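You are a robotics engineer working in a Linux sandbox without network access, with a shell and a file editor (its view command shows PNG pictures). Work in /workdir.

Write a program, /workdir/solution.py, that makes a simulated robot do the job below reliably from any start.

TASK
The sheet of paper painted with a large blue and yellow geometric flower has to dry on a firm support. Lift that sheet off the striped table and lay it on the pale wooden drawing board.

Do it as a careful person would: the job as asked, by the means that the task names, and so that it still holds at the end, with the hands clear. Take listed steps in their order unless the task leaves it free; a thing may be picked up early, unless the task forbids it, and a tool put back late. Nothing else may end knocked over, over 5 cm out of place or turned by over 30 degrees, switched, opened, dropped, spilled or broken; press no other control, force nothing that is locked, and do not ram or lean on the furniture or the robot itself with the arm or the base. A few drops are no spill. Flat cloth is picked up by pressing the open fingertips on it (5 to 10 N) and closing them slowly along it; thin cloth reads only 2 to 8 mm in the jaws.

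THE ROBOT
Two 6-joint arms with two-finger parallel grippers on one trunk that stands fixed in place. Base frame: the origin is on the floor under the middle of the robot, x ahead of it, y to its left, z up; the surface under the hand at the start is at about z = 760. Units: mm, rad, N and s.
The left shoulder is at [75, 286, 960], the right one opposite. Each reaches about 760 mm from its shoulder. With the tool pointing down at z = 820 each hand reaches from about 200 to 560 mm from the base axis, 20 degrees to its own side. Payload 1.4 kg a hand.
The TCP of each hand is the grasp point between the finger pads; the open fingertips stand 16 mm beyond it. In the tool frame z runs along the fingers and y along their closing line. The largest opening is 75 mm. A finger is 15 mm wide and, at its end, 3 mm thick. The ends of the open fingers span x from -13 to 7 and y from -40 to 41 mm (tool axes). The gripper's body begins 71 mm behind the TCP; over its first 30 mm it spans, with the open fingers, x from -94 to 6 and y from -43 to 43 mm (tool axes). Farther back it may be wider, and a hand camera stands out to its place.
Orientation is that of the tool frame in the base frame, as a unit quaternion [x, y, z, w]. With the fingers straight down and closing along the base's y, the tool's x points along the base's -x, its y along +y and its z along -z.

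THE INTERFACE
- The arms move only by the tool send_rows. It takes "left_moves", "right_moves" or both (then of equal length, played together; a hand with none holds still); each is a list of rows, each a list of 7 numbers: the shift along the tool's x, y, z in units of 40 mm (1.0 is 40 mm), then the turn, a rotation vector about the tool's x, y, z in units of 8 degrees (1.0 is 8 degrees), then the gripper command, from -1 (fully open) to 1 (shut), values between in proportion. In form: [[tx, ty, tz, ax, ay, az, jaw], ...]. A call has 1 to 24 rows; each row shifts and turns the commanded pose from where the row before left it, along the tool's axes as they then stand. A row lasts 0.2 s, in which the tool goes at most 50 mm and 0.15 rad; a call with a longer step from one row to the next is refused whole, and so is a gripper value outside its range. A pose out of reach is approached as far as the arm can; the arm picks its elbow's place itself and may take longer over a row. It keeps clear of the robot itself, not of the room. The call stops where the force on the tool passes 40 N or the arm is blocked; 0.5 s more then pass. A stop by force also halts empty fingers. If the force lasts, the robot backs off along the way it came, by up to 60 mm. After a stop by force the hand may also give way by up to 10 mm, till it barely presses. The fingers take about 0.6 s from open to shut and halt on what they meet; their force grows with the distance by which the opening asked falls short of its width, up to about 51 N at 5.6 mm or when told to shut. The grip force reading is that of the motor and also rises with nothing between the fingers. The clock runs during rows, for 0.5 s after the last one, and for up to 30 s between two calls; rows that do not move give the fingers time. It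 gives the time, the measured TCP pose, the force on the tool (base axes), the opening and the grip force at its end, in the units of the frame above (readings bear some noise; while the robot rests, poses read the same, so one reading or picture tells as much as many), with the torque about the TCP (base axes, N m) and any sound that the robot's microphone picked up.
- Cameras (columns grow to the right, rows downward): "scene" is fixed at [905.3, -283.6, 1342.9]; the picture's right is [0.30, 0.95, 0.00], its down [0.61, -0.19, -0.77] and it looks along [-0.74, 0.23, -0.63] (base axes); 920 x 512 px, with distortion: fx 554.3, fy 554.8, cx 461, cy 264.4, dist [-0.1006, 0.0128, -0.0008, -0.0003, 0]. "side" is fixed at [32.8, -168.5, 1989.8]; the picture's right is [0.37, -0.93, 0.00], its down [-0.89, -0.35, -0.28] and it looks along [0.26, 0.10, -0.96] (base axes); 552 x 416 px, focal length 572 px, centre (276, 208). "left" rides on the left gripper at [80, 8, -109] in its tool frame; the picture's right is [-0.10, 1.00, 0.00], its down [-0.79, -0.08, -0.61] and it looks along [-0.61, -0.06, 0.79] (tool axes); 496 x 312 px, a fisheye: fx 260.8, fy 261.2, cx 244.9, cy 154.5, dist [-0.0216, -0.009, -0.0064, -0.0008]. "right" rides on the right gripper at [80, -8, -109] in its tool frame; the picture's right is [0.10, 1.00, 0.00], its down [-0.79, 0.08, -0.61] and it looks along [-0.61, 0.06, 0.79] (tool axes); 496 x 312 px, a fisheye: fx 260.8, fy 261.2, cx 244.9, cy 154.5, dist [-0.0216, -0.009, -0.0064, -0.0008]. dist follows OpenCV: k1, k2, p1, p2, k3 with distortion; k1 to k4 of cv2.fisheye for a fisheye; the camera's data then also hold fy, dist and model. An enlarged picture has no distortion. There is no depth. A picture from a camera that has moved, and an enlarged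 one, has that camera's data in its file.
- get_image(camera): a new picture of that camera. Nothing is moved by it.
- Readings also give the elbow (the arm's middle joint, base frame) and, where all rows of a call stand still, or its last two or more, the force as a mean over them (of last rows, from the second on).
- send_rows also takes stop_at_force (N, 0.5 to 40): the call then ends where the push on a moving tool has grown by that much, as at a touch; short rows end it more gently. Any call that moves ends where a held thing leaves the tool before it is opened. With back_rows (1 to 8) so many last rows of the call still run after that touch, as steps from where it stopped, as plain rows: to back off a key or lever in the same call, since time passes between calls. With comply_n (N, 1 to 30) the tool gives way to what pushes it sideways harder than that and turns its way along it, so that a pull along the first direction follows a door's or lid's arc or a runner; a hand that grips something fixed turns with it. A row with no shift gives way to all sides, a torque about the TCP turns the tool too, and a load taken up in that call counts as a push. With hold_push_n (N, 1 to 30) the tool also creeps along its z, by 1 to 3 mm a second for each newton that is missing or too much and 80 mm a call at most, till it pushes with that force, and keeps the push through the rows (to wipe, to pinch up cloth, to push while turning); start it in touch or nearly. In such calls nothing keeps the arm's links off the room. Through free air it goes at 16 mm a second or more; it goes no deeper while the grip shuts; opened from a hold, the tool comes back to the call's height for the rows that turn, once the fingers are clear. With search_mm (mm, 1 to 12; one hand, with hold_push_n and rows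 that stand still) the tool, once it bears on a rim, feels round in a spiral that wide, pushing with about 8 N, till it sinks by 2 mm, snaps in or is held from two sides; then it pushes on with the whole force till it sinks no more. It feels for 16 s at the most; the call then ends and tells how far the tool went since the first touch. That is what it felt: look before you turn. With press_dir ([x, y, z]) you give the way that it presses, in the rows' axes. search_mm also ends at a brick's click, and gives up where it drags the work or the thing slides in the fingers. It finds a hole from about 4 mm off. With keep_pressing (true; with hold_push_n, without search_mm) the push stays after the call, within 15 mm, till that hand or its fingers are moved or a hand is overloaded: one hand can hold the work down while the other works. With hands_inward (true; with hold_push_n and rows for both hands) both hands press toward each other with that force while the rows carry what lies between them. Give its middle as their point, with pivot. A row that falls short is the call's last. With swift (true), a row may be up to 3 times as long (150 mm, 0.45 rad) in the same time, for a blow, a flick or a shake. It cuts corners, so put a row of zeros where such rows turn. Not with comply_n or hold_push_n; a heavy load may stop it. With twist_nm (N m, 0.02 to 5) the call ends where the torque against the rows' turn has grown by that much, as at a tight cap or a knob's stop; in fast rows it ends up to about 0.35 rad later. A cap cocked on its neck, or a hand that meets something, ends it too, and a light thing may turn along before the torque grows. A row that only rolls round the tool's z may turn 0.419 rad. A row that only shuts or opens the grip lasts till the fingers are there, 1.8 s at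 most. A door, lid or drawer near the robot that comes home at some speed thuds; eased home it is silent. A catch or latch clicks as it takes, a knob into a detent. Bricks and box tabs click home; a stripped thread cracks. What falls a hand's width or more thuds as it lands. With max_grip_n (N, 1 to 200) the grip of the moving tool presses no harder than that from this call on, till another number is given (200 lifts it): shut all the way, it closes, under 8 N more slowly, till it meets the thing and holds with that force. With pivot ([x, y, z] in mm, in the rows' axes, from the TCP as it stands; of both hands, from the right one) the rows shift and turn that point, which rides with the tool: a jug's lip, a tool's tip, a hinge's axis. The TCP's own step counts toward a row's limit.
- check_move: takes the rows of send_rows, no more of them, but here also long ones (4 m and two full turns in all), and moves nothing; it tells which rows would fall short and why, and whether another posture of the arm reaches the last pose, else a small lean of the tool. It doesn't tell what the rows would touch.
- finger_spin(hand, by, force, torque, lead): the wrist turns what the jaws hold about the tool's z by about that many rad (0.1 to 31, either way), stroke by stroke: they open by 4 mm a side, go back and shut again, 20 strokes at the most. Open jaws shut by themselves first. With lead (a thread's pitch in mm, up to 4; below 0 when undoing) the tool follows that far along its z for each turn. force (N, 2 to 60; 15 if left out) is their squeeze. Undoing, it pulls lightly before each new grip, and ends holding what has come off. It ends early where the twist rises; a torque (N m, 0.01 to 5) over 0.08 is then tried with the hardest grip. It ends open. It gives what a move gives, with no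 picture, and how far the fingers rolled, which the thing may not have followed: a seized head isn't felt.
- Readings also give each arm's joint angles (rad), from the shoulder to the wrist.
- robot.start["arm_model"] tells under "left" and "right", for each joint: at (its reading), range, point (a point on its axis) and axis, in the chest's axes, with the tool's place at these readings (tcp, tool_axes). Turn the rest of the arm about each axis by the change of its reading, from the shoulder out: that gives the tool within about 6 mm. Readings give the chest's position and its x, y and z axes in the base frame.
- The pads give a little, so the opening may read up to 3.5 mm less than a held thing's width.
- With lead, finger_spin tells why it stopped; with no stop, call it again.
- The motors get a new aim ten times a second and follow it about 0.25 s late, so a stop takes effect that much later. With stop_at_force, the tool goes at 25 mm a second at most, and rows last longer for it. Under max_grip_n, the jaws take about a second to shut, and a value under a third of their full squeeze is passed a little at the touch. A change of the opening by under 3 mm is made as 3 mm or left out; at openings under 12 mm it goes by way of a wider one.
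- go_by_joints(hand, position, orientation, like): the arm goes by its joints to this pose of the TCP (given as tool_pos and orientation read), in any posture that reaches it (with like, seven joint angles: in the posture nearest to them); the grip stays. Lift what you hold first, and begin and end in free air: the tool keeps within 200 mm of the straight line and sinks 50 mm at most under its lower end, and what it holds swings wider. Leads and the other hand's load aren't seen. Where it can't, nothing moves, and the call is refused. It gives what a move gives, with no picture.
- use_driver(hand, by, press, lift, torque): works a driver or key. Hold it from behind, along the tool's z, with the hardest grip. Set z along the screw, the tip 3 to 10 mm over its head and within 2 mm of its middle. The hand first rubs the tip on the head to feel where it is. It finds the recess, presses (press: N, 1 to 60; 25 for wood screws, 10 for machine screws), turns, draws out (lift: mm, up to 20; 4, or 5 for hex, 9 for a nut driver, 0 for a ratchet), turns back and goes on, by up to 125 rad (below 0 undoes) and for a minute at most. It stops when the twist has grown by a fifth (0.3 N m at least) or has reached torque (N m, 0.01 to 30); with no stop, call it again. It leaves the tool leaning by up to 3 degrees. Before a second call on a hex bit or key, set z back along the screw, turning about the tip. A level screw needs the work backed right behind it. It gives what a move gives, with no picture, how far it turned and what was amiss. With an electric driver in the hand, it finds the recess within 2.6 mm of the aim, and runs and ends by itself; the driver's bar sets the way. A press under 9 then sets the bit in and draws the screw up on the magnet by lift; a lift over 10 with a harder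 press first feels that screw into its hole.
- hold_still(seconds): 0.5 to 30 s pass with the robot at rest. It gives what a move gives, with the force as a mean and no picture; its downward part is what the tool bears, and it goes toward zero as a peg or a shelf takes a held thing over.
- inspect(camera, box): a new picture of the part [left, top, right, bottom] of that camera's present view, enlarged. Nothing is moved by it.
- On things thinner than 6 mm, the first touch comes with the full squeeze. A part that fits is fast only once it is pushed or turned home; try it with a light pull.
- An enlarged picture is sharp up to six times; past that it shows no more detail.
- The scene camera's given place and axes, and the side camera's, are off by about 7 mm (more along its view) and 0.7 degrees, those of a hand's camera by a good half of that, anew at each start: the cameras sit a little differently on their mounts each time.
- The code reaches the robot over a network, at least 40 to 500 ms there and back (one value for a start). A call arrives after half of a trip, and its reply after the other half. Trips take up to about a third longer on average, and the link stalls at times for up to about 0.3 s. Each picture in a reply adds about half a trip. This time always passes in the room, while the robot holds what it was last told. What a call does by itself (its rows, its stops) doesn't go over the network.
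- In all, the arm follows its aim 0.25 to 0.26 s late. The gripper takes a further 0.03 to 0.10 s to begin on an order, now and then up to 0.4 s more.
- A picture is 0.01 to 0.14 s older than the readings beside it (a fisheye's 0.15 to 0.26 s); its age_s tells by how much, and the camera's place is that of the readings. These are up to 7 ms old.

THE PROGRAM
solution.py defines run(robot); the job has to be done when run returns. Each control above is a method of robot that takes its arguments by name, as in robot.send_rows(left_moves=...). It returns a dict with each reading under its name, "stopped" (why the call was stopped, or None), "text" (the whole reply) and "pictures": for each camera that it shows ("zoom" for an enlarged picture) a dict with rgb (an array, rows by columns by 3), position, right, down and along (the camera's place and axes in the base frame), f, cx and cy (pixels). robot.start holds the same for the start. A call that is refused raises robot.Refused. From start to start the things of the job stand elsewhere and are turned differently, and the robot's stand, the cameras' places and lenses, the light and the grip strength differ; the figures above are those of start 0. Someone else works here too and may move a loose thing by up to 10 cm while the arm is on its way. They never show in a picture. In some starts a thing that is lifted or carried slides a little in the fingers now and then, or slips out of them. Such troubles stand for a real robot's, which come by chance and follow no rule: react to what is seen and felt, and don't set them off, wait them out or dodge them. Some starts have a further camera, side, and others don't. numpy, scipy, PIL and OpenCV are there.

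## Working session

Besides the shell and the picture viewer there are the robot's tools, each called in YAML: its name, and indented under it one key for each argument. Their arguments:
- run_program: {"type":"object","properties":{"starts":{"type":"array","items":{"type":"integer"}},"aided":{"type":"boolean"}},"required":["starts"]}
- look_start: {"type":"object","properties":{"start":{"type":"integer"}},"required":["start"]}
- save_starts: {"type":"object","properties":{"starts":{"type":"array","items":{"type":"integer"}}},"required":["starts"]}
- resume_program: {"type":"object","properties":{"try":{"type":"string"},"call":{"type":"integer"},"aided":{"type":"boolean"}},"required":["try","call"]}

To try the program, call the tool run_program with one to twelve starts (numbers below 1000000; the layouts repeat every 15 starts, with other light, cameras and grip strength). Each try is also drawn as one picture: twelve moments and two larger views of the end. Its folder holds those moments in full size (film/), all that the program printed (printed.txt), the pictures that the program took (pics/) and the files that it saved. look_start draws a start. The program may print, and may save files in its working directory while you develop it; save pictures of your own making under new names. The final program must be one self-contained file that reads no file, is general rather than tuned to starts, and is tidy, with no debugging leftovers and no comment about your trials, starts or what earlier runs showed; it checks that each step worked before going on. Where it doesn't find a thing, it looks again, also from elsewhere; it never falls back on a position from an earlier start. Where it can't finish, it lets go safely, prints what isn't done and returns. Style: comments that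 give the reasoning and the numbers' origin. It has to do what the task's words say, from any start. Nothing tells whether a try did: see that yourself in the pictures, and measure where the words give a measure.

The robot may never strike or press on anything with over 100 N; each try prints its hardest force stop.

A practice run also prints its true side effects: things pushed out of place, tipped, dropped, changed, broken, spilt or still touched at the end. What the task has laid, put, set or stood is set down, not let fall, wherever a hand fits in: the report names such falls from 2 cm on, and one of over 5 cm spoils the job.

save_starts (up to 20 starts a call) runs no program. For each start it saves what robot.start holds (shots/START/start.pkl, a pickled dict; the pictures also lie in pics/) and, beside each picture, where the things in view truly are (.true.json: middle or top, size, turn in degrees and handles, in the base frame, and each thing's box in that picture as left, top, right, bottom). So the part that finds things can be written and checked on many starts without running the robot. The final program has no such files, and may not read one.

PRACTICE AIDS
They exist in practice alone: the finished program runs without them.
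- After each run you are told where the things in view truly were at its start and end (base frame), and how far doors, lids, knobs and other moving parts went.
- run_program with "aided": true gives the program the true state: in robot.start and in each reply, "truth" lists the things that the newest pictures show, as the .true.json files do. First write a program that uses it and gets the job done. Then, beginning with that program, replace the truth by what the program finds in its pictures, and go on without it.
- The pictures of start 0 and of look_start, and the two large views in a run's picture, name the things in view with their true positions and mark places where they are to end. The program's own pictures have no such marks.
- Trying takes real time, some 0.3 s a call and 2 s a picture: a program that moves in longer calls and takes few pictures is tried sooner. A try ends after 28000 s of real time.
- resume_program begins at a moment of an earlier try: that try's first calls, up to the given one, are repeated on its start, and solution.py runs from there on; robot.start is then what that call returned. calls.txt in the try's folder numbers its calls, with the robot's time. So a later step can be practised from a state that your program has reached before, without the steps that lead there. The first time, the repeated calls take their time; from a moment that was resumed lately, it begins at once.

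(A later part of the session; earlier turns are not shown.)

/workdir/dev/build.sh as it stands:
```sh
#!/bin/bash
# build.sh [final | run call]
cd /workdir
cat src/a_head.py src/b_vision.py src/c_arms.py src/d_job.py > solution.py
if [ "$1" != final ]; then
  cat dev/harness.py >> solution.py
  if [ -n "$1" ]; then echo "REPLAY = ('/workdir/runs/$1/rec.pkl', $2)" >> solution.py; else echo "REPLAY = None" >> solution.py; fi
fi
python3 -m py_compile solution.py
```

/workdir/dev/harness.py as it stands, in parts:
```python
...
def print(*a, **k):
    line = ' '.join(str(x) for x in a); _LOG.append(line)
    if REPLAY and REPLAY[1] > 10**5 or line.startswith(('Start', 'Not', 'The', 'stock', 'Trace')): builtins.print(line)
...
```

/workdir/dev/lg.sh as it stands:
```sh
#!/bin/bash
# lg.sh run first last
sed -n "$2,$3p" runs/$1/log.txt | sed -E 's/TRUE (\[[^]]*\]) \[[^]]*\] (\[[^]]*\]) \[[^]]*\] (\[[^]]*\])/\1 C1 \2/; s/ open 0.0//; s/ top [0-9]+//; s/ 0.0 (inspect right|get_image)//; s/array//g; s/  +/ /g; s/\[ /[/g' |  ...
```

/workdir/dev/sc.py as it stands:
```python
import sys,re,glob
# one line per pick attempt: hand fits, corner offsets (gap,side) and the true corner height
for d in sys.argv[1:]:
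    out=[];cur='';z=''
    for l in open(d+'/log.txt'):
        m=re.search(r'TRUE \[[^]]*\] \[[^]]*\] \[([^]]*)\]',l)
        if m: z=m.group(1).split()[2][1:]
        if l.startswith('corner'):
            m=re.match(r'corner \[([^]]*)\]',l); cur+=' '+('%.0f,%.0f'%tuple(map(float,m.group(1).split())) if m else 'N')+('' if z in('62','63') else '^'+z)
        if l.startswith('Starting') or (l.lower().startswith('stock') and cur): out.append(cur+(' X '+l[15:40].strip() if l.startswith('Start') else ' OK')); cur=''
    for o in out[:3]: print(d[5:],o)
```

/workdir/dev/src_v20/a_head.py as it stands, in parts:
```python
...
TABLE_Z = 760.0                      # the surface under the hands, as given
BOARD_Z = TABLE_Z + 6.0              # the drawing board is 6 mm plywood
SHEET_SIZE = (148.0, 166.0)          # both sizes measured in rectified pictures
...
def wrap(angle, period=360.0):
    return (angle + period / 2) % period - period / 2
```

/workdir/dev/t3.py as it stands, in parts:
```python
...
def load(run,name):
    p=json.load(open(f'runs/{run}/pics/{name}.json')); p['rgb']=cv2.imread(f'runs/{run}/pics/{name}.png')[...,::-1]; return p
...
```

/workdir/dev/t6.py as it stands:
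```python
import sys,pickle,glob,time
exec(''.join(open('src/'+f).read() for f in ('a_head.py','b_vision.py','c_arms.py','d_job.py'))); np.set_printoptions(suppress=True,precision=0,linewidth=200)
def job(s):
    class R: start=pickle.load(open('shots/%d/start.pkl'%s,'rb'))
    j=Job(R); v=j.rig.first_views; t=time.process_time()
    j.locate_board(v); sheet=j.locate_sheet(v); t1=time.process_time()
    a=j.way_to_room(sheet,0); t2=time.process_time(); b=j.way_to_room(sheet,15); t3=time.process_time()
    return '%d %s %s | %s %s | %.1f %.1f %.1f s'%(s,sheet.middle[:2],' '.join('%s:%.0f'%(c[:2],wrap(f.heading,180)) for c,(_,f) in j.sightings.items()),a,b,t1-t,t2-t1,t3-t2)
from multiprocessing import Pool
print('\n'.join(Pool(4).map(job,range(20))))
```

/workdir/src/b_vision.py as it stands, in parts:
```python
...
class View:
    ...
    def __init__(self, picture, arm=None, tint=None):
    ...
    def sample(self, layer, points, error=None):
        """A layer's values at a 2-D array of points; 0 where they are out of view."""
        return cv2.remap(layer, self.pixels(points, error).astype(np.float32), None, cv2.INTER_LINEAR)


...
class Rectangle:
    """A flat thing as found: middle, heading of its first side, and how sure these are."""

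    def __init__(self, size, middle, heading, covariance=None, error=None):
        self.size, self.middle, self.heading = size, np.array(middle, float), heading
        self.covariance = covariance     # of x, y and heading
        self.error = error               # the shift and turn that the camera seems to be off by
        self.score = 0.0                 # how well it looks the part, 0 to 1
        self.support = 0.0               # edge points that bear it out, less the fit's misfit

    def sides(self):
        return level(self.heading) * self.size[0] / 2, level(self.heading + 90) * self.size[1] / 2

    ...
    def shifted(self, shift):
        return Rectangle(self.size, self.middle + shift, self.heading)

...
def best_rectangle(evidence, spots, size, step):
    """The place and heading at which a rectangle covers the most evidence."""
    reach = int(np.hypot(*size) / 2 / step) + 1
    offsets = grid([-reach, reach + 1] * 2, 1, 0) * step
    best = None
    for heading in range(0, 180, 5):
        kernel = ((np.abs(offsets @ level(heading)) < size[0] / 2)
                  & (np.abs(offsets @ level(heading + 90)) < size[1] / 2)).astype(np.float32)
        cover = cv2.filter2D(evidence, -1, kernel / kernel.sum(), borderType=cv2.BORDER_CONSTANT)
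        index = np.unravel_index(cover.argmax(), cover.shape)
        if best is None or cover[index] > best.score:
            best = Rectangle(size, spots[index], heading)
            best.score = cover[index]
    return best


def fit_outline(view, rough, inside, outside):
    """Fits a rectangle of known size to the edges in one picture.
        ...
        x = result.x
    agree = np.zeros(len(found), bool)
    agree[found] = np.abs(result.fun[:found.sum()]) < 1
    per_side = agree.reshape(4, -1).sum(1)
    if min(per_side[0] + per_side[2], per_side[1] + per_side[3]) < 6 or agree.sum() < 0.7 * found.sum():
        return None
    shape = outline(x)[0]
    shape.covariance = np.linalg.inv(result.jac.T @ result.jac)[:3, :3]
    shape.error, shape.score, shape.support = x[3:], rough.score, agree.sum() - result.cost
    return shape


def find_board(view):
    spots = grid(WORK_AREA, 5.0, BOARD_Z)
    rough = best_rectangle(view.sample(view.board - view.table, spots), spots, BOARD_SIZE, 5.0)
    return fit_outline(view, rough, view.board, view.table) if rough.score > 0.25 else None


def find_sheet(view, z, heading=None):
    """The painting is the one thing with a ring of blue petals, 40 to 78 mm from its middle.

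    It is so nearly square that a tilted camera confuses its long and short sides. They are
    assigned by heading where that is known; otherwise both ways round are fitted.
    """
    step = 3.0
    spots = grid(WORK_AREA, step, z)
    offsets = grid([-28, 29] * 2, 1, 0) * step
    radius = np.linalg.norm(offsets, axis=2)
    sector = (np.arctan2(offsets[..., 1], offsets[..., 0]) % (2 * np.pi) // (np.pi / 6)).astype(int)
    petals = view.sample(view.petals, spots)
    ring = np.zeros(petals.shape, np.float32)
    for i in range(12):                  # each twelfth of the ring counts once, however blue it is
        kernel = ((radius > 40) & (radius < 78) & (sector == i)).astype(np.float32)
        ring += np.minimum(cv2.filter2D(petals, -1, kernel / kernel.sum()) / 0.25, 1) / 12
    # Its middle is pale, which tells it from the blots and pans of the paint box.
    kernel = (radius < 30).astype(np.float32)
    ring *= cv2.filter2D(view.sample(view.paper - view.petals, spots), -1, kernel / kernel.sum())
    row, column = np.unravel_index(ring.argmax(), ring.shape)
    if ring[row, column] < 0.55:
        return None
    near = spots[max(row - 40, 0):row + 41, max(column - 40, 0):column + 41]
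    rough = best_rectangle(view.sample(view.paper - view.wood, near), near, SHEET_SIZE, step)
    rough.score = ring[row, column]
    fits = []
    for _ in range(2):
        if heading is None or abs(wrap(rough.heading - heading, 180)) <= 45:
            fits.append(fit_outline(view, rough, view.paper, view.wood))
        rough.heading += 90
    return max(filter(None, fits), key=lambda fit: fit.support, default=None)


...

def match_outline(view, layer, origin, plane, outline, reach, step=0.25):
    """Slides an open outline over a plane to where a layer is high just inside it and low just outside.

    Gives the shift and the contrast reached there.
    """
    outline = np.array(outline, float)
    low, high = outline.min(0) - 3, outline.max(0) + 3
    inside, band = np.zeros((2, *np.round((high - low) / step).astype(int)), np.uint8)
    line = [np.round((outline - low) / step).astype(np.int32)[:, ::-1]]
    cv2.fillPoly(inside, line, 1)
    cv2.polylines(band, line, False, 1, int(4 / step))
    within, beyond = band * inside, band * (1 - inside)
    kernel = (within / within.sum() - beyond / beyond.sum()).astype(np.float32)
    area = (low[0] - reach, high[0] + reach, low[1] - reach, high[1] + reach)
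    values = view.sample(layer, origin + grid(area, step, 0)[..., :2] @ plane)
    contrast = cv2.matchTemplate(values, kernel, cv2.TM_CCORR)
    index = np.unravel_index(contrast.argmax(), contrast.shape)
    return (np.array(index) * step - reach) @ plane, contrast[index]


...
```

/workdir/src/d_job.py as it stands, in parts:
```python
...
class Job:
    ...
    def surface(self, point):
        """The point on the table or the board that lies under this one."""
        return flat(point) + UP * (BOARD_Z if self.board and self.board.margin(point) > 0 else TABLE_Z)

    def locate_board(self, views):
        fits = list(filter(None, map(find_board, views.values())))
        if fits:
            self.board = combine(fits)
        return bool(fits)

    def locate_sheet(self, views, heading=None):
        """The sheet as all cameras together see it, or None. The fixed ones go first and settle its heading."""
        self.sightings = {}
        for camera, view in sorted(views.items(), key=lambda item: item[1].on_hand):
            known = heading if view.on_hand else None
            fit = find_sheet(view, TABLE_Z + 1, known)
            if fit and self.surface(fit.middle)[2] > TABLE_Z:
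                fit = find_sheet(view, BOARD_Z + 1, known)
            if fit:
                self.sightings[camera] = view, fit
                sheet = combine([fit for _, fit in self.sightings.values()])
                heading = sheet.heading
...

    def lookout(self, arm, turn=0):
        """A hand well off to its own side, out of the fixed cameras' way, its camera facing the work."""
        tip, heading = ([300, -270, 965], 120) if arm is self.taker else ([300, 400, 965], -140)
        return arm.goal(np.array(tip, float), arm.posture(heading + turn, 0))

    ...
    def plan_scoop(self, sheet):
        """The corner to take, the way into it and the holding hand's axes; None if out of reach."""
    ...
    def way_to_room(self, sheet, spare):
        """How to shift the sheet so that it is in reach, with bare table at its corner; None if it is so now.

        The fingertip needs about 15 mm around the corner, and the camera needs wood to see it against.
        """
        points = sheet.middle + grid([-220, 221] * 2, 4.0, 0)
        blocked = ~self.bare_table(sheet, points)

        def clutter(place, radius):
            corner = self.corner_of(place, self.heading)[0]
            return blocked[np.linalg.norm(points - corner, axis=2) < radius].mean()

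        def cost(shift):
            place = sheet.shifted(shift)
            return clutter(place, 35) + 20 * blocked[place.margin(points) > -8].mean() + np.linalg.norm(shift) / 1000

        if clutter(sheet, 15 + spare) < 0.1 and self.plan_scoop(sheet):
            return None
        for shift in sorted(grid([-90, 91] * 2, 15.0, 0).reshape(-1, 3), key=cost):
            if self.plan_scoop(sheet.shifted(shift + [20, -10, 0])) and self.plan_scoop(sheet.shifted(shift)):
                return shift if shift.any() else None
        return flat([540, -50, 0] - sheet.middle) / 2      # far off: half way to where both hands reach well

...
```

```bash
cd /workdir; python3 - <<'E'
p='src/b_vision.py'; s=open(p).read()
s=s.replace('''def find_sheet(view, z, heading=None):
    """The painting is the one thing with a ring of blue petals, 40 to 78 mm from its middle.

    It is so nearly square that a tilted camera confuses its long and short sides. They are
    assigned by heading where that is known; otherwise both ways round are fitted.
    """
''','''def find_sheet(view, z):
    """The painting is the one thing with a ring of blue petals, 40 to 78 mm from its middle.

    It is so nearly square that one camera can confuse its long and short sides,
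    so this gives a fit for each way round.
    """
''')
s=s.replace("""    if ring[row, column] < 0.55:
        return None
""","""    if ring[row, column] < 0.55:
        return []
""")
s=s.replace("""    return fit_outline(view, rough, view.board, view.table) if rough.score > 0.25 else None
""","""    fit = fit_outline(view, rough, view.board, view.table) if rough.score > 0.25 else None
    return [fit] if fit else []
""")
old=s[s.index("    rough.score = ring[row, column]"):s.index("def match_outline")]
s=s.replace(old,'''    turned = Rectangle(SHEET_SIZE, rough.middle, rough.heading + 90)
    return list(filter(None, (fit_outline(view, shape, view.paper, view.wood) for shape in (rough, turned))))


def agreeing(fits, expected=None):
    """Of several cameras' fits, the set that agrees and is borne out by the most edge points.

    A heading known from before counts as 20 points, the length of one side.
    """
    def like(one):
        return {camera: fit for camera, found in fits.items() for fit in found
                if np.linalg.norm(fit.middle - one.middle) < 60 and abs(wrap(fit.heading - one.heading, 180)) < 15}

    def support(group):
        as_before = expected is not None and all(abs(wrap(fit.heading - expected, 180)) < 20 for fit in group.values())
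        return sum(fit.support for fit in group.values()) + 20 * as_before

    return max((like(one) for found in fits.values() for one in found), key=support, default={})


def combine(fits):
    """The mean of several fits, each weighted by its certainty."""
    first = fits[0]
    weight, total = np.zeros((3, 3)), np.zeros(3)
    for fit in fits:
        offset = np.array([*(fit.middle - first.middle)[:2], wrap(fit.heading - first.heading, 180)])
        weight += np.linalg.inv(fit.covariance)
        total += np.linalg.solve(fit.covariance, offset)
    x, y, turn = np.linalg.solve(weight, total)
    return Rectangle(first.size, first.middle + [x, y, 0], first.heading + turn)


''')
s=s.replace("shape.error, shape.score, shape.support = x[3:], rough.score, agree.sum() - result.cost","shape.error, shape.support = x[3:], agree.sum() - result.cost")
s=s.replace('''    def __init__(self, size, middle, heading, covariance=None, error=None):
        self.size, self.middle, self.heading = size, np.array(middle, float), heading
        self.covariance = covariance     # of x, y and heading
        self.error = error               # the shift and turn that the camera seems to be off by
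        self.score = 0.0                 # how well it looks the part, 0 to 1
''','''    def __init__(self, size, middle, heading):
        self.size, self.middle, self.heading = size, np.array(middle, float), heading
        self.covariance = None           # of x, y and heading
        self.error = None                # the shift and turn that the camera seems to be off by
''')
s=s.replace('''    """The place and heading at which a rectangle covers the most evidence."""''','''    """The rectangle that covers the most evidence, and the mean evidence under it."""''')
s=s.replace('''    best = None
    for heading''','''    best, most = None, -np.inf
    for heading''')
s=s.replace('''        if best is None or cover[index] > best.score:
            best = Rectangle(size, spots[index], heading)
            best.score = cover[index]
    return best
''','''        if cover[index] > most:
            best, most = Rectangle(size, spots[index], heading), cover[index]
    return best, most
''')
s=s.replace("    rough = best_rectangle(view.sample(view.board","    rough, cover = best_rectangle(view.sample(view.board").replace("if rough.score > 0.25","if cover > 0.25")
s=s.replace("    rough = best_rectangle(view.sample(view.paper","    rough, _ = best_rectangle(view.sample(view.paper")
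open(p,'w').write(s)

p='src/d_job.py'; s=open(p).read()
old=s[s.index("    def locate_board"):s.index("    def lookout")]
s=s.replace(old,'''    def locate_board(self, views):
        fits = agreeing({camera: find_board(view) for camera, view in views.items()})
        if fits:
            self.board = combine(list(fits.values()))
        return bool(fits)

    def locate_sheet(self, views, heading=None):
        """The sheet as all cameras together see it, or None."""
        fits = {camera: find_sheet(view, TABLE_Z + 1) for camera, view in views.items()}
        for camera, found in fits.items():
            if found and self.surface(found[0].middle)[2] > TABLE_Z:
                fits[camera] = find_sheet(views[camera], BOARD_Z + 1)
        fits = agreeing(fits, heading)
        self.sightings = {camera: (views[camera], fit) for camera, fit in fits.items()}
        return combine(list(fits.values())) if fits else None

''')
s=s.replace('''        if clutter(sheet, 15 + spare) < 0.1 and self.plan_scoop(sheet):
            return None
''','''        def in_reach(place, spare):
            return self.plan_scoop(place) and self.plan_scoop(place.shifted([spare, -spare / 2, 0]))

        if clutter(sheet, 18 + spare) < 0.1 and in_reach(sheet, spare):
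            return None
''')
s=s.replace("            if self.plan_scoop(sheet.shifted(shift + [20, -10, 0])) and self.plan_scoop(sheet.shifted(shift)):","            if in_reach(sheet.shifted(shift), 20):")
open(p,'w').write(s)
E
python3 dev/t6.py | cut -c1-70 | paste - -; dev/build.sh
```

```text
0 [ 594. -103.] sc:3 ri:-6 | None [ 0. 15.  0.] | 1.9 0.1 0.2 s	1 [598. -69.] sc:3 ri:1 si:3 | None [ 0. 15.  0.] | 2.1 0.0 0.2 s
2 [586. -71.] sc:3 ri:7 si:2 | None [ 0. 15.  0.] | 2.2 0.0 0.2 s	3 [637. -72.] sc:2 si:2 | None [-15.  30.   0.] | 1.7 0.1 0.5 s
4 [626. -77.] sc:2 ri:1 si:2 | None None | 2.3 0.2 0.2 s	5 [592. -72.] sc:2 ri:2 si:2 | None [-90.   0.   0.] | 2.2 0.0 0.2 s
6 [590. -70.] sc:1 ri:1 si:2 | None [ 0. 15.  0.] | 2.2 0.0 0.2 s	7 [533. -76.] sc:2 ri:4 si:2 | None [ 0. 15.  0.] | 2.2 0.0 0.2 s
8 [583. -64.] sc:2 ri:-0 si:2 | None None | 2.1 0.0 0.0 s	9 [584. -75.] sc:2 ri:3 si:1 | None [ 0. 15.  0.] | 2.4 0.0 0.2 s
10 [ 583. -120.] sc:2 ri:2 le:6 si:2 | None None | 2.7 0.1 0.1 s	11 [634. -53.] sc:2 si:2 | None [-15.  15.   0.] | 2.0 0.1 3.2 s
12 [639. -74.] sc:2 ri:3 si:2 | None [-15.  15.   0.] | 2.1 0.2 0.6 s	13 [545. -71.] sc:3 ri:3 | None [ 0. 15.  0.] | 2.6 0.0 0.2 s
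14 [592. -17.] sc:3 ri:5 si:1 | None [ 0. 15.  0.] | 2.1 0.0 0.3 s	15 [ 588. -103.] sc:2 si:2 | None [ 0. 15.  0.] | 2.1 0.0 0.2 s
16 [584. -68.] sc:2 ri:0 si:3 | None None | 2.5 0.0 0.0 s	17 [582. -63.] sc:2 ri:5 si:2 | None [ 0. 15.  0.] | 2.1 0.0 0.2 s
18 [640. -60.] sc:2 ri:0 | None [-15.  15.   0.] | 2.1 0.2 0.5 s	19 [631. -69.] sc:2 ri:1 | None [-15.  15.   0.] | 1.9 0.1 0.7 s
```

run_program:
  starts: [0,2,4,8,14]
  aided: true

```text
start 0: the program ran to its end; ended at 78 s after 53 calls; force stops 0; side effects: none; picture: runs/021_start0/film.png
truly, at the start (base frame, mm): flower painting middle [593.0, -120.0, 761.0], its own corners [[514.0, -38.0, 762.0], [525.0, -207.0, 763.0], [670.0, -200.0, 762.0], [664.0, -35.0, 762.0]], 0% lying open; drawing board middle [267.0, -72.0, 763.0], turned 88.0 degrees; paper towel middle [520.0, -295.0, 760.0], its own corners [[467.0, -214.0, 761.0], [440.0, -351.0, 760.0], [573.0, -377.0, 760.0], [599.0, -239.0, 761.0]], 0% lying open; mixing flap middle [540.0, -365.0, 772.0], turned to 180.0 degrees (shut 0.0, open 180.0); bronze pan middle [611.0, -275.0, 767.0], turned -90.0 degrees; copper pan middle [611.0, -291.0, 767.0], turned -90.0 degrees; deep gold pan middle [611.0, -307.0, 767.0], turned -90.0 degrees; pearl pink pan middle [611.0, -323.0, 767.0], turned -90.0 degrees; pale gold pan middle [611.0, -339.0, 767.0], turned -90.0 degrees; olive pan middle [633.0, -275.0, 767.0], turned -90.0 degrees; sap green pan middle [633.0, -291.0, 767.0], turned -90.0 degrees; bright gold pan middle [611.0, -355.0, 767.0], turned -90.0 degrees; forest green pan middle [633.0, -307.0, 767.0], turned -90.0 degrees; silver pan middle [610.0, -371.0, 767.0], turned -90.0 degrees; indigo pan middle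 [633.0, -323.0, 767.0], turned -90.0 degrees; viridian pan middle [633.0, -339.0, 767.0], turned -90.0 degrees
truly, at the end (base frame, mm): flower painting middle [269.0, -65.0, 767.0], its own corners [[173.0, -126.0, 768.0], [341.0, -149.0, 769.0], [363.0, -6.0, 768.0], [200.0, 21.0, 768.0]], 0% lying open; drawing board middle [267.0, -72.0, 763.0], turned 88.0 degrees; paper towel middle [520.0, -295.0, 760.0], its own corners [[467.0, -214.0, 761.0], [440.0, -351.0, 760.0], [573.0, -377.0, 760.0], [599.0, -239.0, 761.0]], 0% lying open; blank sheet middle [525.0, 440.0, 760.0], its own corners [[445.0, 517.0, 761.0], [456.0, 352.0, 761.0], [606.0, 363.0, 761.0], [594.0, 527.0, 761.0]], 0% lying open; mixing flap middle [540.0, -365.0, 772.0], turned to 180.0 degrees (shut 0.0, open 180.0); bronze pan middle [611.0, -275.0, 767.0], turned -90.0 degrees; copper pan middle [611.0, -291.0, 767.0], turned -90.0 degrees; deep gold pan middle [611.0, -307.0, 767.0], turned -90.0 degrees; pearl pink pan middle [611.0, -323.0, 767.0], turned -90.0 degrees; pale gold pan middle [611.0, -339.0, 767.0], turned -90.0 degrees; bright gold pan middle [611.0, -355.0, 767.0], turned -90.0 degrees; silver pan middle [610.0, -371.0, 767.0], turned -90.0 degrees; olive pan middle [633.0, -275.0, 767.0], turned -90.0 degrees; sap green pan middle [633.0, -291.0, 767.0], turned -90.0 degrees; pearl blue pan middle [610.0, -387.0, 767.0], turned -90.0 degrees; forest green pan middle [633.0, -307.0, 767.0], turned -90.0 degrees
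truly, parts that move: mixing flap turns from 0 (shut) to 180 (open) degrees: 180 at the start, 180 to 180 on the way, 180 at the end
The painting lies on the drawing board.

start 2: the program ran to its end; ended at 56 s after 47 calls; force stops 0; side effects: none; picture: runs/021_start2/film.png
truly, at the start (base frame, mm): flower painting middle [593.0, -70.0, 761.0], its own corners [[514.0, 12.0, 762.0], [525.0, -157.0, 763.0], [670.0, -150.0, 762.0], [664.0, 15.0, 762.0]], 0% lying open; drawing board middle [272.0, 78.0, 763.0], turned 99.0 degrees; paper towel middle [520.0, -245.0, 760.0], its own corners [[467.0, -164.0, 761.0], [440.0, -301.0, 760.0], [573.0, -327.0, 760.0], [599.0, -189.0, 761.0]], 0% lying open; mixing flap middle [540.0, -315.0, 772.0], turned to 180.0 degrees (shut 0.0, open 180.0); kneaded eraser middle [714.0, 108.0, 766.0]; bronze pan middle [611.0, -225.0, 767.0], turned -90.0 degrees; copper pan middle [611.0, -241.0, 767.0], turned -90.0 degrees; blank sheet middle [525.0, 490.0, 760.0], its own corners [[445.0, 567.0, 761.0], [456.0, 402.0, 761.0], [606.0, 413.0, 761.0], [594.0, 577.0, 761.0]], 0% lying open; deep gold pan middle [611.0, -257.0, 767.0], turned -90.0 degrees; pearl pink pan middle [611.0, -273.0, 767.0], turned -90.0 degrees; pale gold pan middle [611.0, -289.0, 767.0], turned -90.0 degrees; olive pan middle [633.0, -225.0, 767.0], turned -90.0 degrees; bright gold pan middle [611.0, -305.0, 767.0], turned -90.0 degrees; sap green pan middle [633.0, -241.0, 767.0], turned -90.0 degrees; round brush middle [750.0, 244.0, 764.0], turned -2.0 degrees; forest green pan middle [633.0, -257.0, 767.0], turned -90.0 degrees
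truly, at the end (base frame, mm): flower painting middle [270.0, 71.0, 767.0], its own corners [[173.0, 12.0, 768.0], [340.0, -14.0, 769.0], [366.0, 128.0, 768.0], [203.0, 159.0, 768.0]], 0% lying open; drawing board middle [272.0, 78.0, 763.0], turned 99.0 degrees; paper towel middle [520.0, -245.0, 760.0], its own corners [[467.0, -164.0, 761.0], [440.0, -301.0, 760.0], [573.0, -327.0, 760.0], [599.0, -189.0, 761.0]], 0% lying open; mixing flap middle [540.0, -315.0, 772.0], turned to 180.0 degrees (shut 0.0, open 180.0); blank sheet middle [525.0, 490.0, 760.0], its own corners [[445.0, 567.0, 761.0], [456.0, 402.0, 761.0], [606.0, 413.0, 761.0], [594.0, 577.0, 761.0]], 0% lying open; deep gold pan middle [611.0, -257.0, 767.0], turned -90.0 degrees; copper pan middle [611.0, -241.0, 767.0], turned -90.0 degrees; pearl pink pan middle [611.0, -273.0, 767.0], turned -90.0 degrees; bronze pan middle [611.0, -225.0, 767.0], turned -90.0 degrees; pale gold pan middle [611.0, -289.0, 767.0], turned -90.0 degrees; bright gold pan middle [611.0, -305.0, 767.0], turned -90.0 degrees; silver pan middle [610.0, -321.0, 767.0], turned -90.0 degrees; mixing dish middle [495.0, -510.0, 767.0], turned -87.0 degrees; pearl blue pan middle [610.0, -337.0, 767.0], turned -90.0 degrees; pearl green pan middle [610.0, -353.0, 767.0], turned -90.0 degrees; forest green pan middle [633.0, -257.0, 767.0], turned -90.0 degrees
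truly, parts that move: mixing flap turns from 0 (shut) to 180 (open) degrees: 180 at the start, 180 to 180 on the way, 180 at the end
The painting lies on the drawing board.

start 4: the program ran to its end; ended at 140 s after 103 calls; force stops 2, the hardest at 40 N; side effects: none; picture: runs/021_start4/film.png
truly, at the start (base frame, mm): flower painting middle [643.0, -70.0, 761.0], its own corners [[564.0, 12.0, 762.0], [575.0, -157.0, 763.0], [720.0, -150.0, 762.0], [714.0, 15.0, 762.0]], 0% lying open; drawing board middle [375.0, 212.0, 763.0], turned 90.0 degrees; brush drawer middle [396.0, 290.0, 648.0], slid to 0.0 (shut 0.0, open 300.0); blank sheet middle [575.0, 490.0, 760.0], its own corners [[495.0, 567.0, 761.0], [506.0, 402.0, 761.0], [656.0, 413.0, 761.0], [644.0, 577.0, 761.0]], 0% lying open; paper towel middle [570.0, -245.0, 760.0], its own corners [[517.0, -164.0, 761.0], [490.0, -301.0, 760.0], [623.0, -327.0, 760.0], [649.0, -189.0, 761.0]], 0% lying open; kneaded eraser middle [764.0, 108.0, 766.0]; mixing flap middle [590.0, -315.0, 772.0], turned to 180.0 degrees (shut 0.0, open 180.0)
truly, at the end (base frame, mm): flower painting middle [632.0, -55.0, 761.0], its own corners [[563.0, 35.0, 762.0], [555.0, -134.0, 763.0], [700.0, -143.0, 762.0], [712.0, 22.0, 762.0]], 0% lying open; drawing board middle [375.0, 212.0, 763.0], turned 90.0 degrees; bronze pan middle [661.0, -225.0, 767.0], turned -90.0 degrees; paper towel middle [570.0, -245.0, 760.0], its own corners [[517.0, -164.0, 761.0], [490.0, -301.0, 760.0], [623.0, -327.0, 760.0], [649.0, -189.0, 761.0]], 0% lying open; copper pan middle [661.0, -241.0, 767.0], turned -90.0 degrees; olive pan middle [683.0, -225.0, 767.0], turned -90.0 degrees; sap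 green pan middle [683.0, -241.0, 767.0], turned -90.0 degrees; deep gold pan middle [661.0, -257.0, 767.0], turned -90.0 degrees; black pan middle [712.0, -225.0, 767.0], turned -90.0 degrees; forest green pan middle [683.0, -257.0, 767.0], turned -90.0 degrees; rinsing jar middle [795.0, -89.0, 820.0], turned -86.0 degrees; pearl pink pan middle [661.0, -273.0, 767.0], turned -90.0 degrees; empty pan middle [712.0, -241.0, 767.0], turned -90.0 degrees; fine brush middle [750.0, -172.0, 763.0], turned -170.0 degrees; indigo pan middle [683.0, -273.0, 767.0], turned -90.0 degrees; white pan middle [733.0, -225.0, 767.0], turned -90.0 degrees
truly, parts that move: brush drawer slides from 0 (shut) to 300 (open) mm: 0 at the start, 0 to 0 on the way, 0 at the end; mixing flap turns from 0 (shut) to 180 (open) degrees: 180 at the start, 180 to 180 on the way, 180 at the end; tube drawer slides from 0 (shut) to 300 (open) mm: 0 at the start, 0 to 0 on the way, 0 at the end
Starting over: stopped in row 1 (right hand): the force on the tool passed its limit at 40 N (the readings are from after the stop); the commanded pose is now the measured one
The slide [ 0. 30.  0.]
Starting over: the right hand cannot reach [ 555. -143.  778.]
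Starting over: the right hand cannot reach [ 551. -143.  778.]
Starting over: the right hand cannot reach [ 553. -147.  771.]
Not done: stopped in row 4 (right hand): the force on the tool passed its limit at 40 N (the readings are from after the stop); the commanded pose is now the measured one

start 8: the program ran to its end; ended at 65 s after 49 calls; force stops 0; side effects: none; picture: runs/021_start8/film.png
truly, at the start (base frame, mm): flower painting middle [593.0, -70.0, 761.0], its own corners [[514.0, 12.0, 762.0], [525.0, -157.0, 763.0], [670.0, -150.0, 762.0], [664.0, 15.0, 762.0]], 0% lying open; drawing board middle [285.0, 182.0, 763.0], turned 86.0 degrees; paper towel middle [520.0, -245.0, 760.0], its own corners [[467.0, -164.0, 761.0], [440.0, -301.0, 760.0], [573.0, -327.0, 760.0], [599.0, -189.0, 761.0]], 0% lying open; blank sheet middle [525.0, 490.0, 760.0], its own corners [[445.0, 567.0, 761.0], [456.0, 402.0, 761.0], [606.0, 413.0, 761.0], [594.0, 577.0, 761.0]], 0% lying open; mixing flap middle [540.0, -315.0, 772.0], turned to 180.0 degrees (shut 0.0, open 180.0); bronze pan middle [611.0, -225.0, 767.0], turned -90.0 degrees; copper pan middle [611.0, -241.0, 767.0], turned -90.0 degrees; deep gold pan middle [611.0, -257.0, 767.0], turned -90.0 degrees; kneaded eraser middle [714.0, 108.0, 766.0]; olive pan middle [633.0, -225.0, 767.0], turned -90.0 degrees; pearl pink pan middle [611.0, -273.0, 767.0], turned -90.0 degrees; sap green pan middle [633.0, -241.0, 767.0], turned -90.0 degrees; round brush middle [750.0, 244.0, 764.0], turned -2.0 degrees; pale gold pan middle [611.0, -289.0, 767.0], turned -90.0 degrees; forest green pan middle [633.0, -257.0, 767.0], turned -90.0 degrees
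truly, at the end (base frame, mm): flower painting middle [280.0, 188.0, 767.0], its own corners [[188.0, 121.0, 768.0], [357.0, 110.0, 769.0], [369.0, 254.0, 768.0], [205.0, 270.0, 768.0]], 0% lying open; drawing board middle [285.0, 182.0, 763.0], turned 86.0 degrees; paper towel middle [520.0, -245.0, 760.0], its own corners [[467.0, -164.0, 761.0], [440.0, -301.0, 760.0], [573.0, -327.0, 760.0], [599.0, -189.0, 761.0]], 0% lying open; mixing flap middle [540.0, -315.0, 772.0], turned to 180.0 degrees (shut 0.0, open 180.0); blank sheet middle [525.0, 490.0, 760.0], its own corners [[445.0, 567.0, 761.0], [456.0, 402.0, 761.0], [606.0, 413.0, 761.0], [594.0, 577.0, 761.0]], 0% lying open; deep gold pan middle [611.0, -257.0, 767.0], turned -90.0 degrees; pearl pink pan middle [611.0, -273.0, 767.0], turned -90.0 degrees; copper pan middle [611.0, -241.0, 767.0], turned -90.0 degrees; pale gold pan middle [611.0, -289.0, 767.0], turned -90.0 degrees; bronze pan middle [611.0, -225.0, 767.0], turned -90.0 degrees; bright gold pan middle [611.0, -305.0, 767.0], turned -90.0 degrees; mixing dish middle [495.0, -510.0, 767.0], turned -87.0 degrees; silver pan middle [610.0, -321.0, 767.0], turned -90.0 degrees; pearl blue pan middle [610.0, -337.0, 767.0], turned -90.0 degrees; pearl green pan middle [610.0, -353.0, 767.0], turned -90.0 degrees; forest green pan middle [633.0, -257.0, 767.0], turned -90.0 degrees
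truly, parts that move: mixing flap turns from 0 (shut) to 180 (open) degrees: 180 at the start, 180 to 180 on the way, 180 at the end
The painting lies on the drawing board.

start 14: the program ran to its end; ended at 122 s after 101 calls; force stops 0; side effects: none; picture: runs/021_start14/film.png
truly, at the start (base frame, mm): flower painting middle [593.0, -20.0, 761.0], its own corners [[514.0, 62.0, 762.0], [525.0, -106.0, 763.0], [670.0, -100.0, 762.0], [664.0, 65.0, 762.0]], 0% lying open; drawing board middle [337.0, 221.0, 763.0], turned 84.0 degrees; paper towel middle [520.0, -195.0, 760.0], its own corners [[467.0, -114.0, 761.0], [440.0, -251.0, 760.0], [573.0, -277.0, 760.0], [599.0, -139.0, 761.0]], 0% lying open; mixing flap middle [540.0, -265.0, 772.0], turned to 180.0 degrees (shut 0.0, open 180.0); bronze pan middle [611.0, -175.0, 767.0], turned -90.0 degrees; copper pan middle [611.0, -191.0, 767.0], turned -90.0 degrees; deep gold pan middle [611.0, -207.0, 767.0], turned -90.0 degrees; pearl pink pan middle [611.0, -223.0, 767.0], turned -90.0 degrees; olive pan middle [633.0, -175.0, 767.0], turned -90.0 degrees; pale gold pan middle [611.0, -239.0, 767.0], turned -90.0 degrees; sap green pan middle [633.0, -191.0, 767.0], turned -90.0 degrees; forest green pan middle [633.0, -207.0, 767.0], turned -90.0 degrees; bright gold pan middle [611.0, -255.0, 767.0], turned -90.0 degrees; indigo pan middle [633.0, -223.0, 767.0], turned -90.0 degrees; silver pan middle [611.0, -271.0, 767.0], turned -90.0 degrees; viridian pan middle [633.0, -239.0, 767.0], turned -90.0 degrees
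truly, at the end (base frame, mm): flower painting middle [328.0, 231.0, 767.0], its own corners [[225.0, 182.0, 768.0], [389.0, 140.0, 769.0], [428.0, 279.0, 768.0], [270.0, 326.0, 768.0]], 0% lying open; drawing board middle [337.0, 221.0, 763.0], turned 84.0 degrees; paper towel middle [520.0, -195.0, 760.0], its own corners [[467.0, -114.0, 761.0], [440.0, -251.0, 760.0], [573.0, -277.0, 760.0], [599.0, -139.0, 761.0]], 0% lying open; mixing flap middle [540.0, -265.0, 772.0], turned to 180.0 degrees (shut 0.0, open 180.0); blank sheet middle [525.0, 540.0, 760.0], its own corners [[444.0, 617.0, 761.0], [456.0, 452.0, 761.0], [606.0, 463.0, 761.0], [594.0, 628.0, 761.0]], 0% lying open; mixing dish middle [495.0, -460.0, 767.0], turned -87.0 degrees; bright gold pan middle [611.0, -255.0, 767.0], turned -90.0 degrees; pale gold pan middle [611.0, -239.0, 767.0], turned -90.0 degrees; silver pan middle [611.0, -271.0, 767.0], turned -90.0 degrees; pearl pink pan middle [611.0, -223.0, 767.0], turned -90.0 degrees; pearl blue pan middle [610.0, -287.0, 767.0], turned -90.0 degrees; deep gold pan middle [611.0, -207.0, 767.0], turned -90.0 degrees; pearl green pan middle [610.0, -303.0, 767.0], turned -90.0 degrees; copper pan middle [611.0, -191.0, 767.0], turned -90.0 degrees; bronze pan middle [611.0, -175.0, 767.0], turned -90.0 degrees; turquoise pan middle [633.0, -255.0, 767.0], turned -90.0 degrees
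truly, parts that move: mixing flap turns from 0 (shut) to 180 (open) degrees: 180 at the start, 180 to 180 on the way, 180 at the end
Starting over: the corner does not ride up the pad
The slide [ 0. 30.  0.]
The painting lies on the drawing board.
```

```bash
cd /workdir; dev/lg.sh 021_start4 1 34 165 | grep -v scene.\\[; echo ...; grep -E '^correct' runs/021_start*/log.txt | sed -E 's/runs.021_//; s/.log.txt:correct//; s/  +/ /g'; tail -8 runs/021_start4/log.txt | cut -c1-130; python3 dev/sc.py runs/021*
```

```text
Stock [626. -77. 761.] [365. 207. 766.] -204.0
[1] 5.7 R [566.2 -156.9 835.7] F[-12.5 -0.7 0.2] w 50.0/0 L [537.6 -6.3 908.6] F[-3.9 1.4 2.5] w 15.8/0 
[2] [643 -70 761] C1 [575 -157 763]
correct right [-10.2 -12.6 -4.8] [0.8 5.4 0.9]
correct left [-9.6 -3.6 2.5] [1.6 4.5 2.9]
[7] 10.4 L [658.4 -49.8 803.1] F[-14.3 4.9 4.5] w 15.8/0 
[8] 12.1 L [662.3 -55.3 785.1] F[-7.7 3.1 3.9] w 15.8/0 
[9] 13.4 L [656. -54.4 784.4] F[12. -3.2 -0.5] w 15.5/0 
[10] 14.9 R [576.3 -141.6 804.7] F[-6.6 -1.7 2.2] w 50.0/0 
[11] [644 -71 761] C1 [575 -157 763]
corner [14.5 -6.1]
[12] 16.5 R [585. -141.8 801.3] F[-6.7 -0.7 0.9] w 50.0/0 
[13] 18.2 R [584.8 -140.2 791.2] F[-2.4 -0.2 5.4] w 50.0/0 
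[14] [644 -71 761] C1 [574 -157 763]
corner [6.5 0.6]
[15] 19.8 L [653.6 -58.6 784.1] F[0.2 1. 2.9] w 15.8/0 
[16] [642 -75 761] C1 [572 -160 763]
corner [2.8 0.8]
[17] 21.5 L [651.9 -60.6 783.9] F[-4.5 3.7 6. ] w 15.8/0 
[18] [641 -77 761] C1 [570 -161 763]
corner [0.9 0.4]
[19] 23.7 R [578.3 -144.4 798.5] F[5.7 -0.1 5.3] w 49.7/0 L [651.8 -62. 784. ] F[-0.6 2.2 3.7] w 15.8/0 
[20] 25.6 R [571.1 -148. 804.1] F[2.1 -1.9 6.4] w 49.7/0 L [648.6 -64.2 784. ] F[7.5 -0.9 0.6] w 15.8/0 
[21] 27.5 R [563.2 -152.2 806.5] F[-3.5 -3.7 12.8] w 49.7/0 L [647.9 -64.8 783.7] F[-3. 2.9 3.8] w 15.8/0 
[22] 28.8 L [644.8 -68.7 784.1] F[6.8 -1.5 1.3] w 15.8/0 
[23] [633 -85 762] C1 [563 -169 771]
corner None
[24] 30.5 L [640.5 -73.5 784.1] F[7.2 -1.3 1.7] w 15.8/0 
...
start0 right [ 1.2 5.2 -2.6] [-1.2 0.2 8.3]
start0 left [-2. 6.8 17.5] [-0.5 -1.8 -1.7]
start14 right [-2.1 -3.9 17.8] [ 5.6 -0.2 -1.1]
start14 left [-7.5 3. 21.6] [-0.6 -1. 1.6]
start14 right [-3.1 -6.3 16.3] [ 6.1 -0.2 -1.3]
start14 left [-8.6 2.8 24.4] [-0.4 -0.5 1.8]
start2 right [ 2.9 -5.7 -3.5] [ 2.7 4.3 -2.1]
start2 left [-8.6 2.6 16.3] [0.4 0.2 2. ]
start4 right [-10.2 -12.6 -4.8] [0.8 5.4 0.9]
start4 left [-9.6 -3.6 2.5] [1.6 4.5 2.9]
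start4 right [-49. -11.1 3.1] [-3.5 -0.4 -4.4]
start4 left [ 4.4 -7.8 1.3] [1.7 4.3 3.6]
start4 right [-46.7 -10.8 1.1] [-2.8 -0.1 -3.9]
start4 left [ 2.1 -5.8 1.7] [1.7 4.3 3.4]
start4 right [-46.3 -9.9 1.9] [-3. -0.1 -3.6]
start4 left [ 3. -8.4 3.5] [1.7 4. 3.6]
start8 right [ -2.9 -7. -11.5] [-1.4 3.6 1.4]
start8 left [0.3 4.3 3.7] [-3.1 3.5 1.6]
[99] 135.7  L [651.6 -39.6 784.1] F[ 6.  -1.8  2.8] w 15.5/0 
[100] 137.2  R [ 618.  -122.6  815.1] F[-10.4  -2.9   3.7] w 50.8/0 
[101] 0.0 inspect right TRUE [636 -56 761] [567  35 762] [ 558 -134  763] [ 703 -144  762] [716  20 762] top 763 open 0.0
corner [4.1 0.8]
Starting over: the right hand cannot reach [ 553. -147.  771.]
[102] 138.8  L [648.6 -39.  788.9] F[-12.4   4.7   2.4] w 15.8/0 
[103] 140.2  L [646.6 -38.4 787.4] F[-4.3  2.5  0.5] w 15.8/0 stopped in row 4 (right hand): the force on the tool passed its limi
Not done: stopped in row 4 (right hand): the force on the tool passed its limit at 40 N (the readings are from after the stop); th
021_start0  11,-8 6,3 4,3 8,-0 5,-0 3,-0 3,-0 2,-0 N^73 OK
021_start14  5,-5 5,6 6,-1 6,-1 3,-1 1,-1 -2,-3 X the corner does not ride
021_start14  9,-13 5,5 7,-0 3,-0 1,0 0,-6^67 OK
021_start2  14,-10 8,-4 4,-2 2,0 1,1 N^71 OK
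021_start4  14,-6 6,1 3,1 1,0 N^71 X stopped in row 1 (right h
021_start4  X the right hand cannot rea
021_start4  X the right hand cannot rea
021_start8  10,-6 11,-4 9,-2 6,-2 2,1 1,1 N^72 OK
```

```bash
cd /workdir; dev/lg.sh 021_start4 35 42 150; grep '^sheet' runs/021_start4/log.txt | sed -n '2p;5p' | sed 's/  */ /g'; ls runs/021_start4/film; python3 - <<'E'
import pickle,cv2,glob,numpy as np
L=pickle.load(open('runs/021_start4/rec.pkl','rb'))
for n in (21,24,25,100,103): print(n,L[n][2]['right_joint angles'],L[n][2]['right_ft_force'],L[n][2]['right_ft_torque'],L[n][2]['right_elbow'])
fs=sorted(glob.glob('runs/021_start4/film/*'))
cv2.imwrite('dev/m.jpg',np.hstack([cv2.resize(cv2.imread(fs[i]),(640,356)) for i in (2,11)]))
E
```

```text
[25] 31.4 R [564.7 -152.7 809.8] F[-0.8 -1.3 1.2] w 44.6/0 stopped in row 1 (right hand): the force on the tool passed its limit at 40 N (the readings
Starting over: stopped in row 1 (right hand): the force on the tool passed its limit at 40 N (the readings are from after the stop); the commanded pos
[26] 32.7 L [640.3 -71.5 787.6] F[10.1 -4.9 -5. ] w 15.8/0 
[27] 34.6 L [637.3 -70.5 797. ] F[6.2 -3.5 -2.8] w 15.8/0 
[28] 35.9 L [634.3 -69.5 857.8] F[-3.8 3. -0.5] w 15.8/0 
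[29] 37.2 R [562.2 -153.3 809.6] F[1.2 0.5 -3. ] w 14.8/0 
[30] 39.2 R [525.2 -174.4 822.3] F[4.1 0.2 -2.7] w 14.8/0 
[31] 40.4 R [523.8 -174.7 886.4] F[-4. 1.5 -2.1] w 14.8/0 
sheet scene [631. -91.] 3; right [635. -62.] 1; left [634. -75.] -1; side [632. -68.] 2;
sheet scene [626. -70.] -3; right [685. -41.] 1; left [629. -52.] -7; side [627. -43.] -3;
00_0s.png
01_12s.png
02_24s.png
03_40s.png
04_51s.png
05_68s.png
06_75s.png
07_95s.png
08_101s.png
09_115s.png
10_122s.png
11_140s.png
21 [0.117, 0.749, 0.0, 2.009, -0.574, 1.269, 1.143] [-3.5, -3.7, 12.8] [-0.18, 0.44, 0.07] [258.0, -277.0, 1153.1]
24 [0.117, 0.749, 0.0, 2.009, -0.574, 1.269, 1.143] [-4.2, -4.0, 12.7] [-0.19, 0.52, 0.11] [258.0, -277.0, 1153.1]
25 [0.115, 0.745, 0.0, 2.011, -0.585, 1.264, 1.143] [-0.8, -1.3, 1.2] [0.04, -0.06, 0.05] [258.0, -276.9, 1153.9]
100 [0.176, 1.311, 0.0, 0.468, 1.025, 1.325, 1.011] [-10.4, -2.9, 3.7] [-0.12, 0.08, -0.05] [331.1, -252.0, 1028.0]
103 [0.168, 1.311, 0.0, 0.511, 0.976, 1.285, 1.011] [5.4, 0.1, -2.4] [0.03, 0.05, 0.01] [331.1, -253.9, 1028.0]
```

View /workdir/dev/m.jpg

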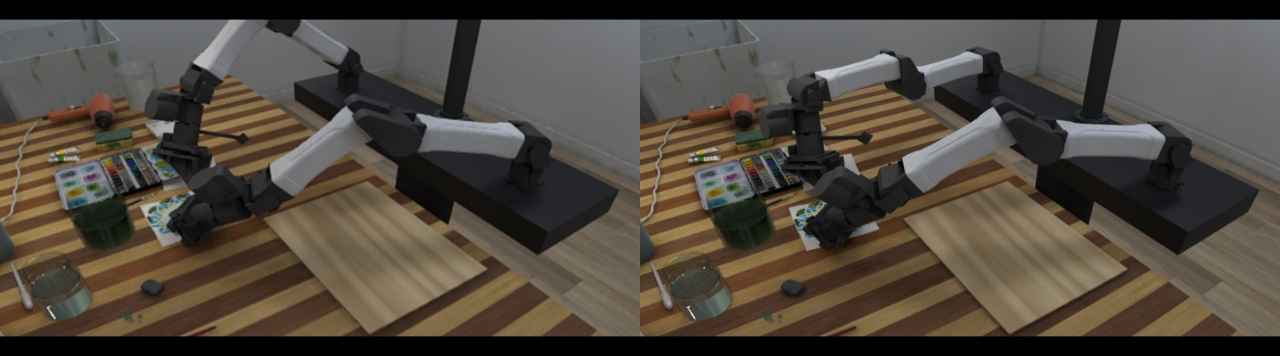

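```bash
cd /workdir; python3 - <<'E'
import pickle,cv2,numpy as np
np.set_printoptions(suppress=True,precision=2,linewidth=200)
L=pickle.load(open('runs/021_start4/rec.pkl','rb'))
ims=[]
rs=[n for n,(a,k,r) in enumerate(L) if a=='get_image' and k['camera']=='right']
print(rs)
last=None
for n,(a,k,r) in enumerate(L):
    if a=='send_rows': last=r
    if n in (4,rs[3],13,101): print(n,last['right_tool_pos'],last['right_orientation'],last['right_joint angles'],last['right_elbow'])
for n in (rs[0],rs[3]): ims.append(L[n][2]['pictures']['right']['rgb'])
ims.append(cv2.resize(L[101][2]['pictures']['zoom']['rgb'],(312,312)))
cv2.imwrite('dev/m.jpg',np.hstack(ims)[...,::-1])
E
sed -n '/^\[3[2-9]\]/p;/^\[4[0-9]\]/p;/^\[5[0-3]\]/p' runs/021_start4/log.txt | grep -v -E 'get_image|inspect' | cut -c1-120 | sed 's/  */ /g'
```

```text
[4, 34, 48, 54, 68, 74, 88, 94]
4 [566.2, -156.9, 835.7] [0.361, 0.915, 0.167, 0.07] [0.141, 0.944, 0.0, 1.077, 0.827, 1.351, 0.925] [290.9, -267.1, 1114.9]
13 [584.8, -140.2, 791.2] [0.359, 0.911, 0.173, 0.108] [0.176, 1.025, 0.0, 1.115, 0.63, 1.391, 0.96] [302.0, -256.9, 1097.2]
54 [560.1, -135.7, 832.4] [0.409, 0.896, 0.16, 0.075] [0.192, 0.904, 0.0, 1.164, 0.763, 1.4, 1.073] [283.1, -256.9, 1123.0]
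101 [618.0, -122.6, 815.1] [0.377, 0.903, 0.194, 0.072] [0.176, 1.311, 0.0, 0.468, 1.025, 1.325, 1.011] [331.1, -252.0, 1028.0]
[32] 44.3 R [ 298.2 -257.3 984.4] F[-1.8 -0.5 -2.5] w 14.8/0 L [291.1 390.7 986.6] F[ 1.2 -1.1 0.6] w 15.8/0 
[37] 51.4 R [617.3 -91.4 901.8] F[-9.7 -2.7 -1. ] w 14.8/0 
[38] 52.8 R [616.9 -98. 797.7] F[2.1 2.4 2. ] w 14.8/0 
[39] 54.5 R [626.2 -91.7 791.3] F[0.7 0.3 7. ] w 14.4/0 
[40] 56.4 R [626.9 -77.6 791.5] F[-5.9 -4.7 5.3] w 14.4/0 
[41] 58.3 R [628.2 -62.1 792.2] F[-4.2 -3.3 6.4] w 14.4/0 
[42] 59.8 R [624.1 -63.4 805.1] F[-1. -0.9 -1.5] w 14.8/0 
[43] 61.1 R [623.4 -63.9 807.7] F[-0.1 -0.2 -2. ] w 14.8/0 
[44] 63.1 R [598.9 -78.4 817.2] F[ 7.9 3.7 -1.6] w 14.8/0 
[45] 64.2 R [598. -78.5 879.5] F[-1.3 -0.5 -2.6] w 14.8/0 
[46] 67.5 R [ 292.2 -259.9 979.7] F[5.4 1.1 1.6] w 14.8/0 L [292.2 390.1 985.7] F[ 0.9 -0.1 0.8] w 15.8/0 
[51] 74.2 R [ 560.1 -135.7 832.4] F[ 0.4 -0.4 0.8] w 50.8/0 L [546.3 12.6 908.2] F[-3.4 0.8 0.7] w 15.8/0 
```

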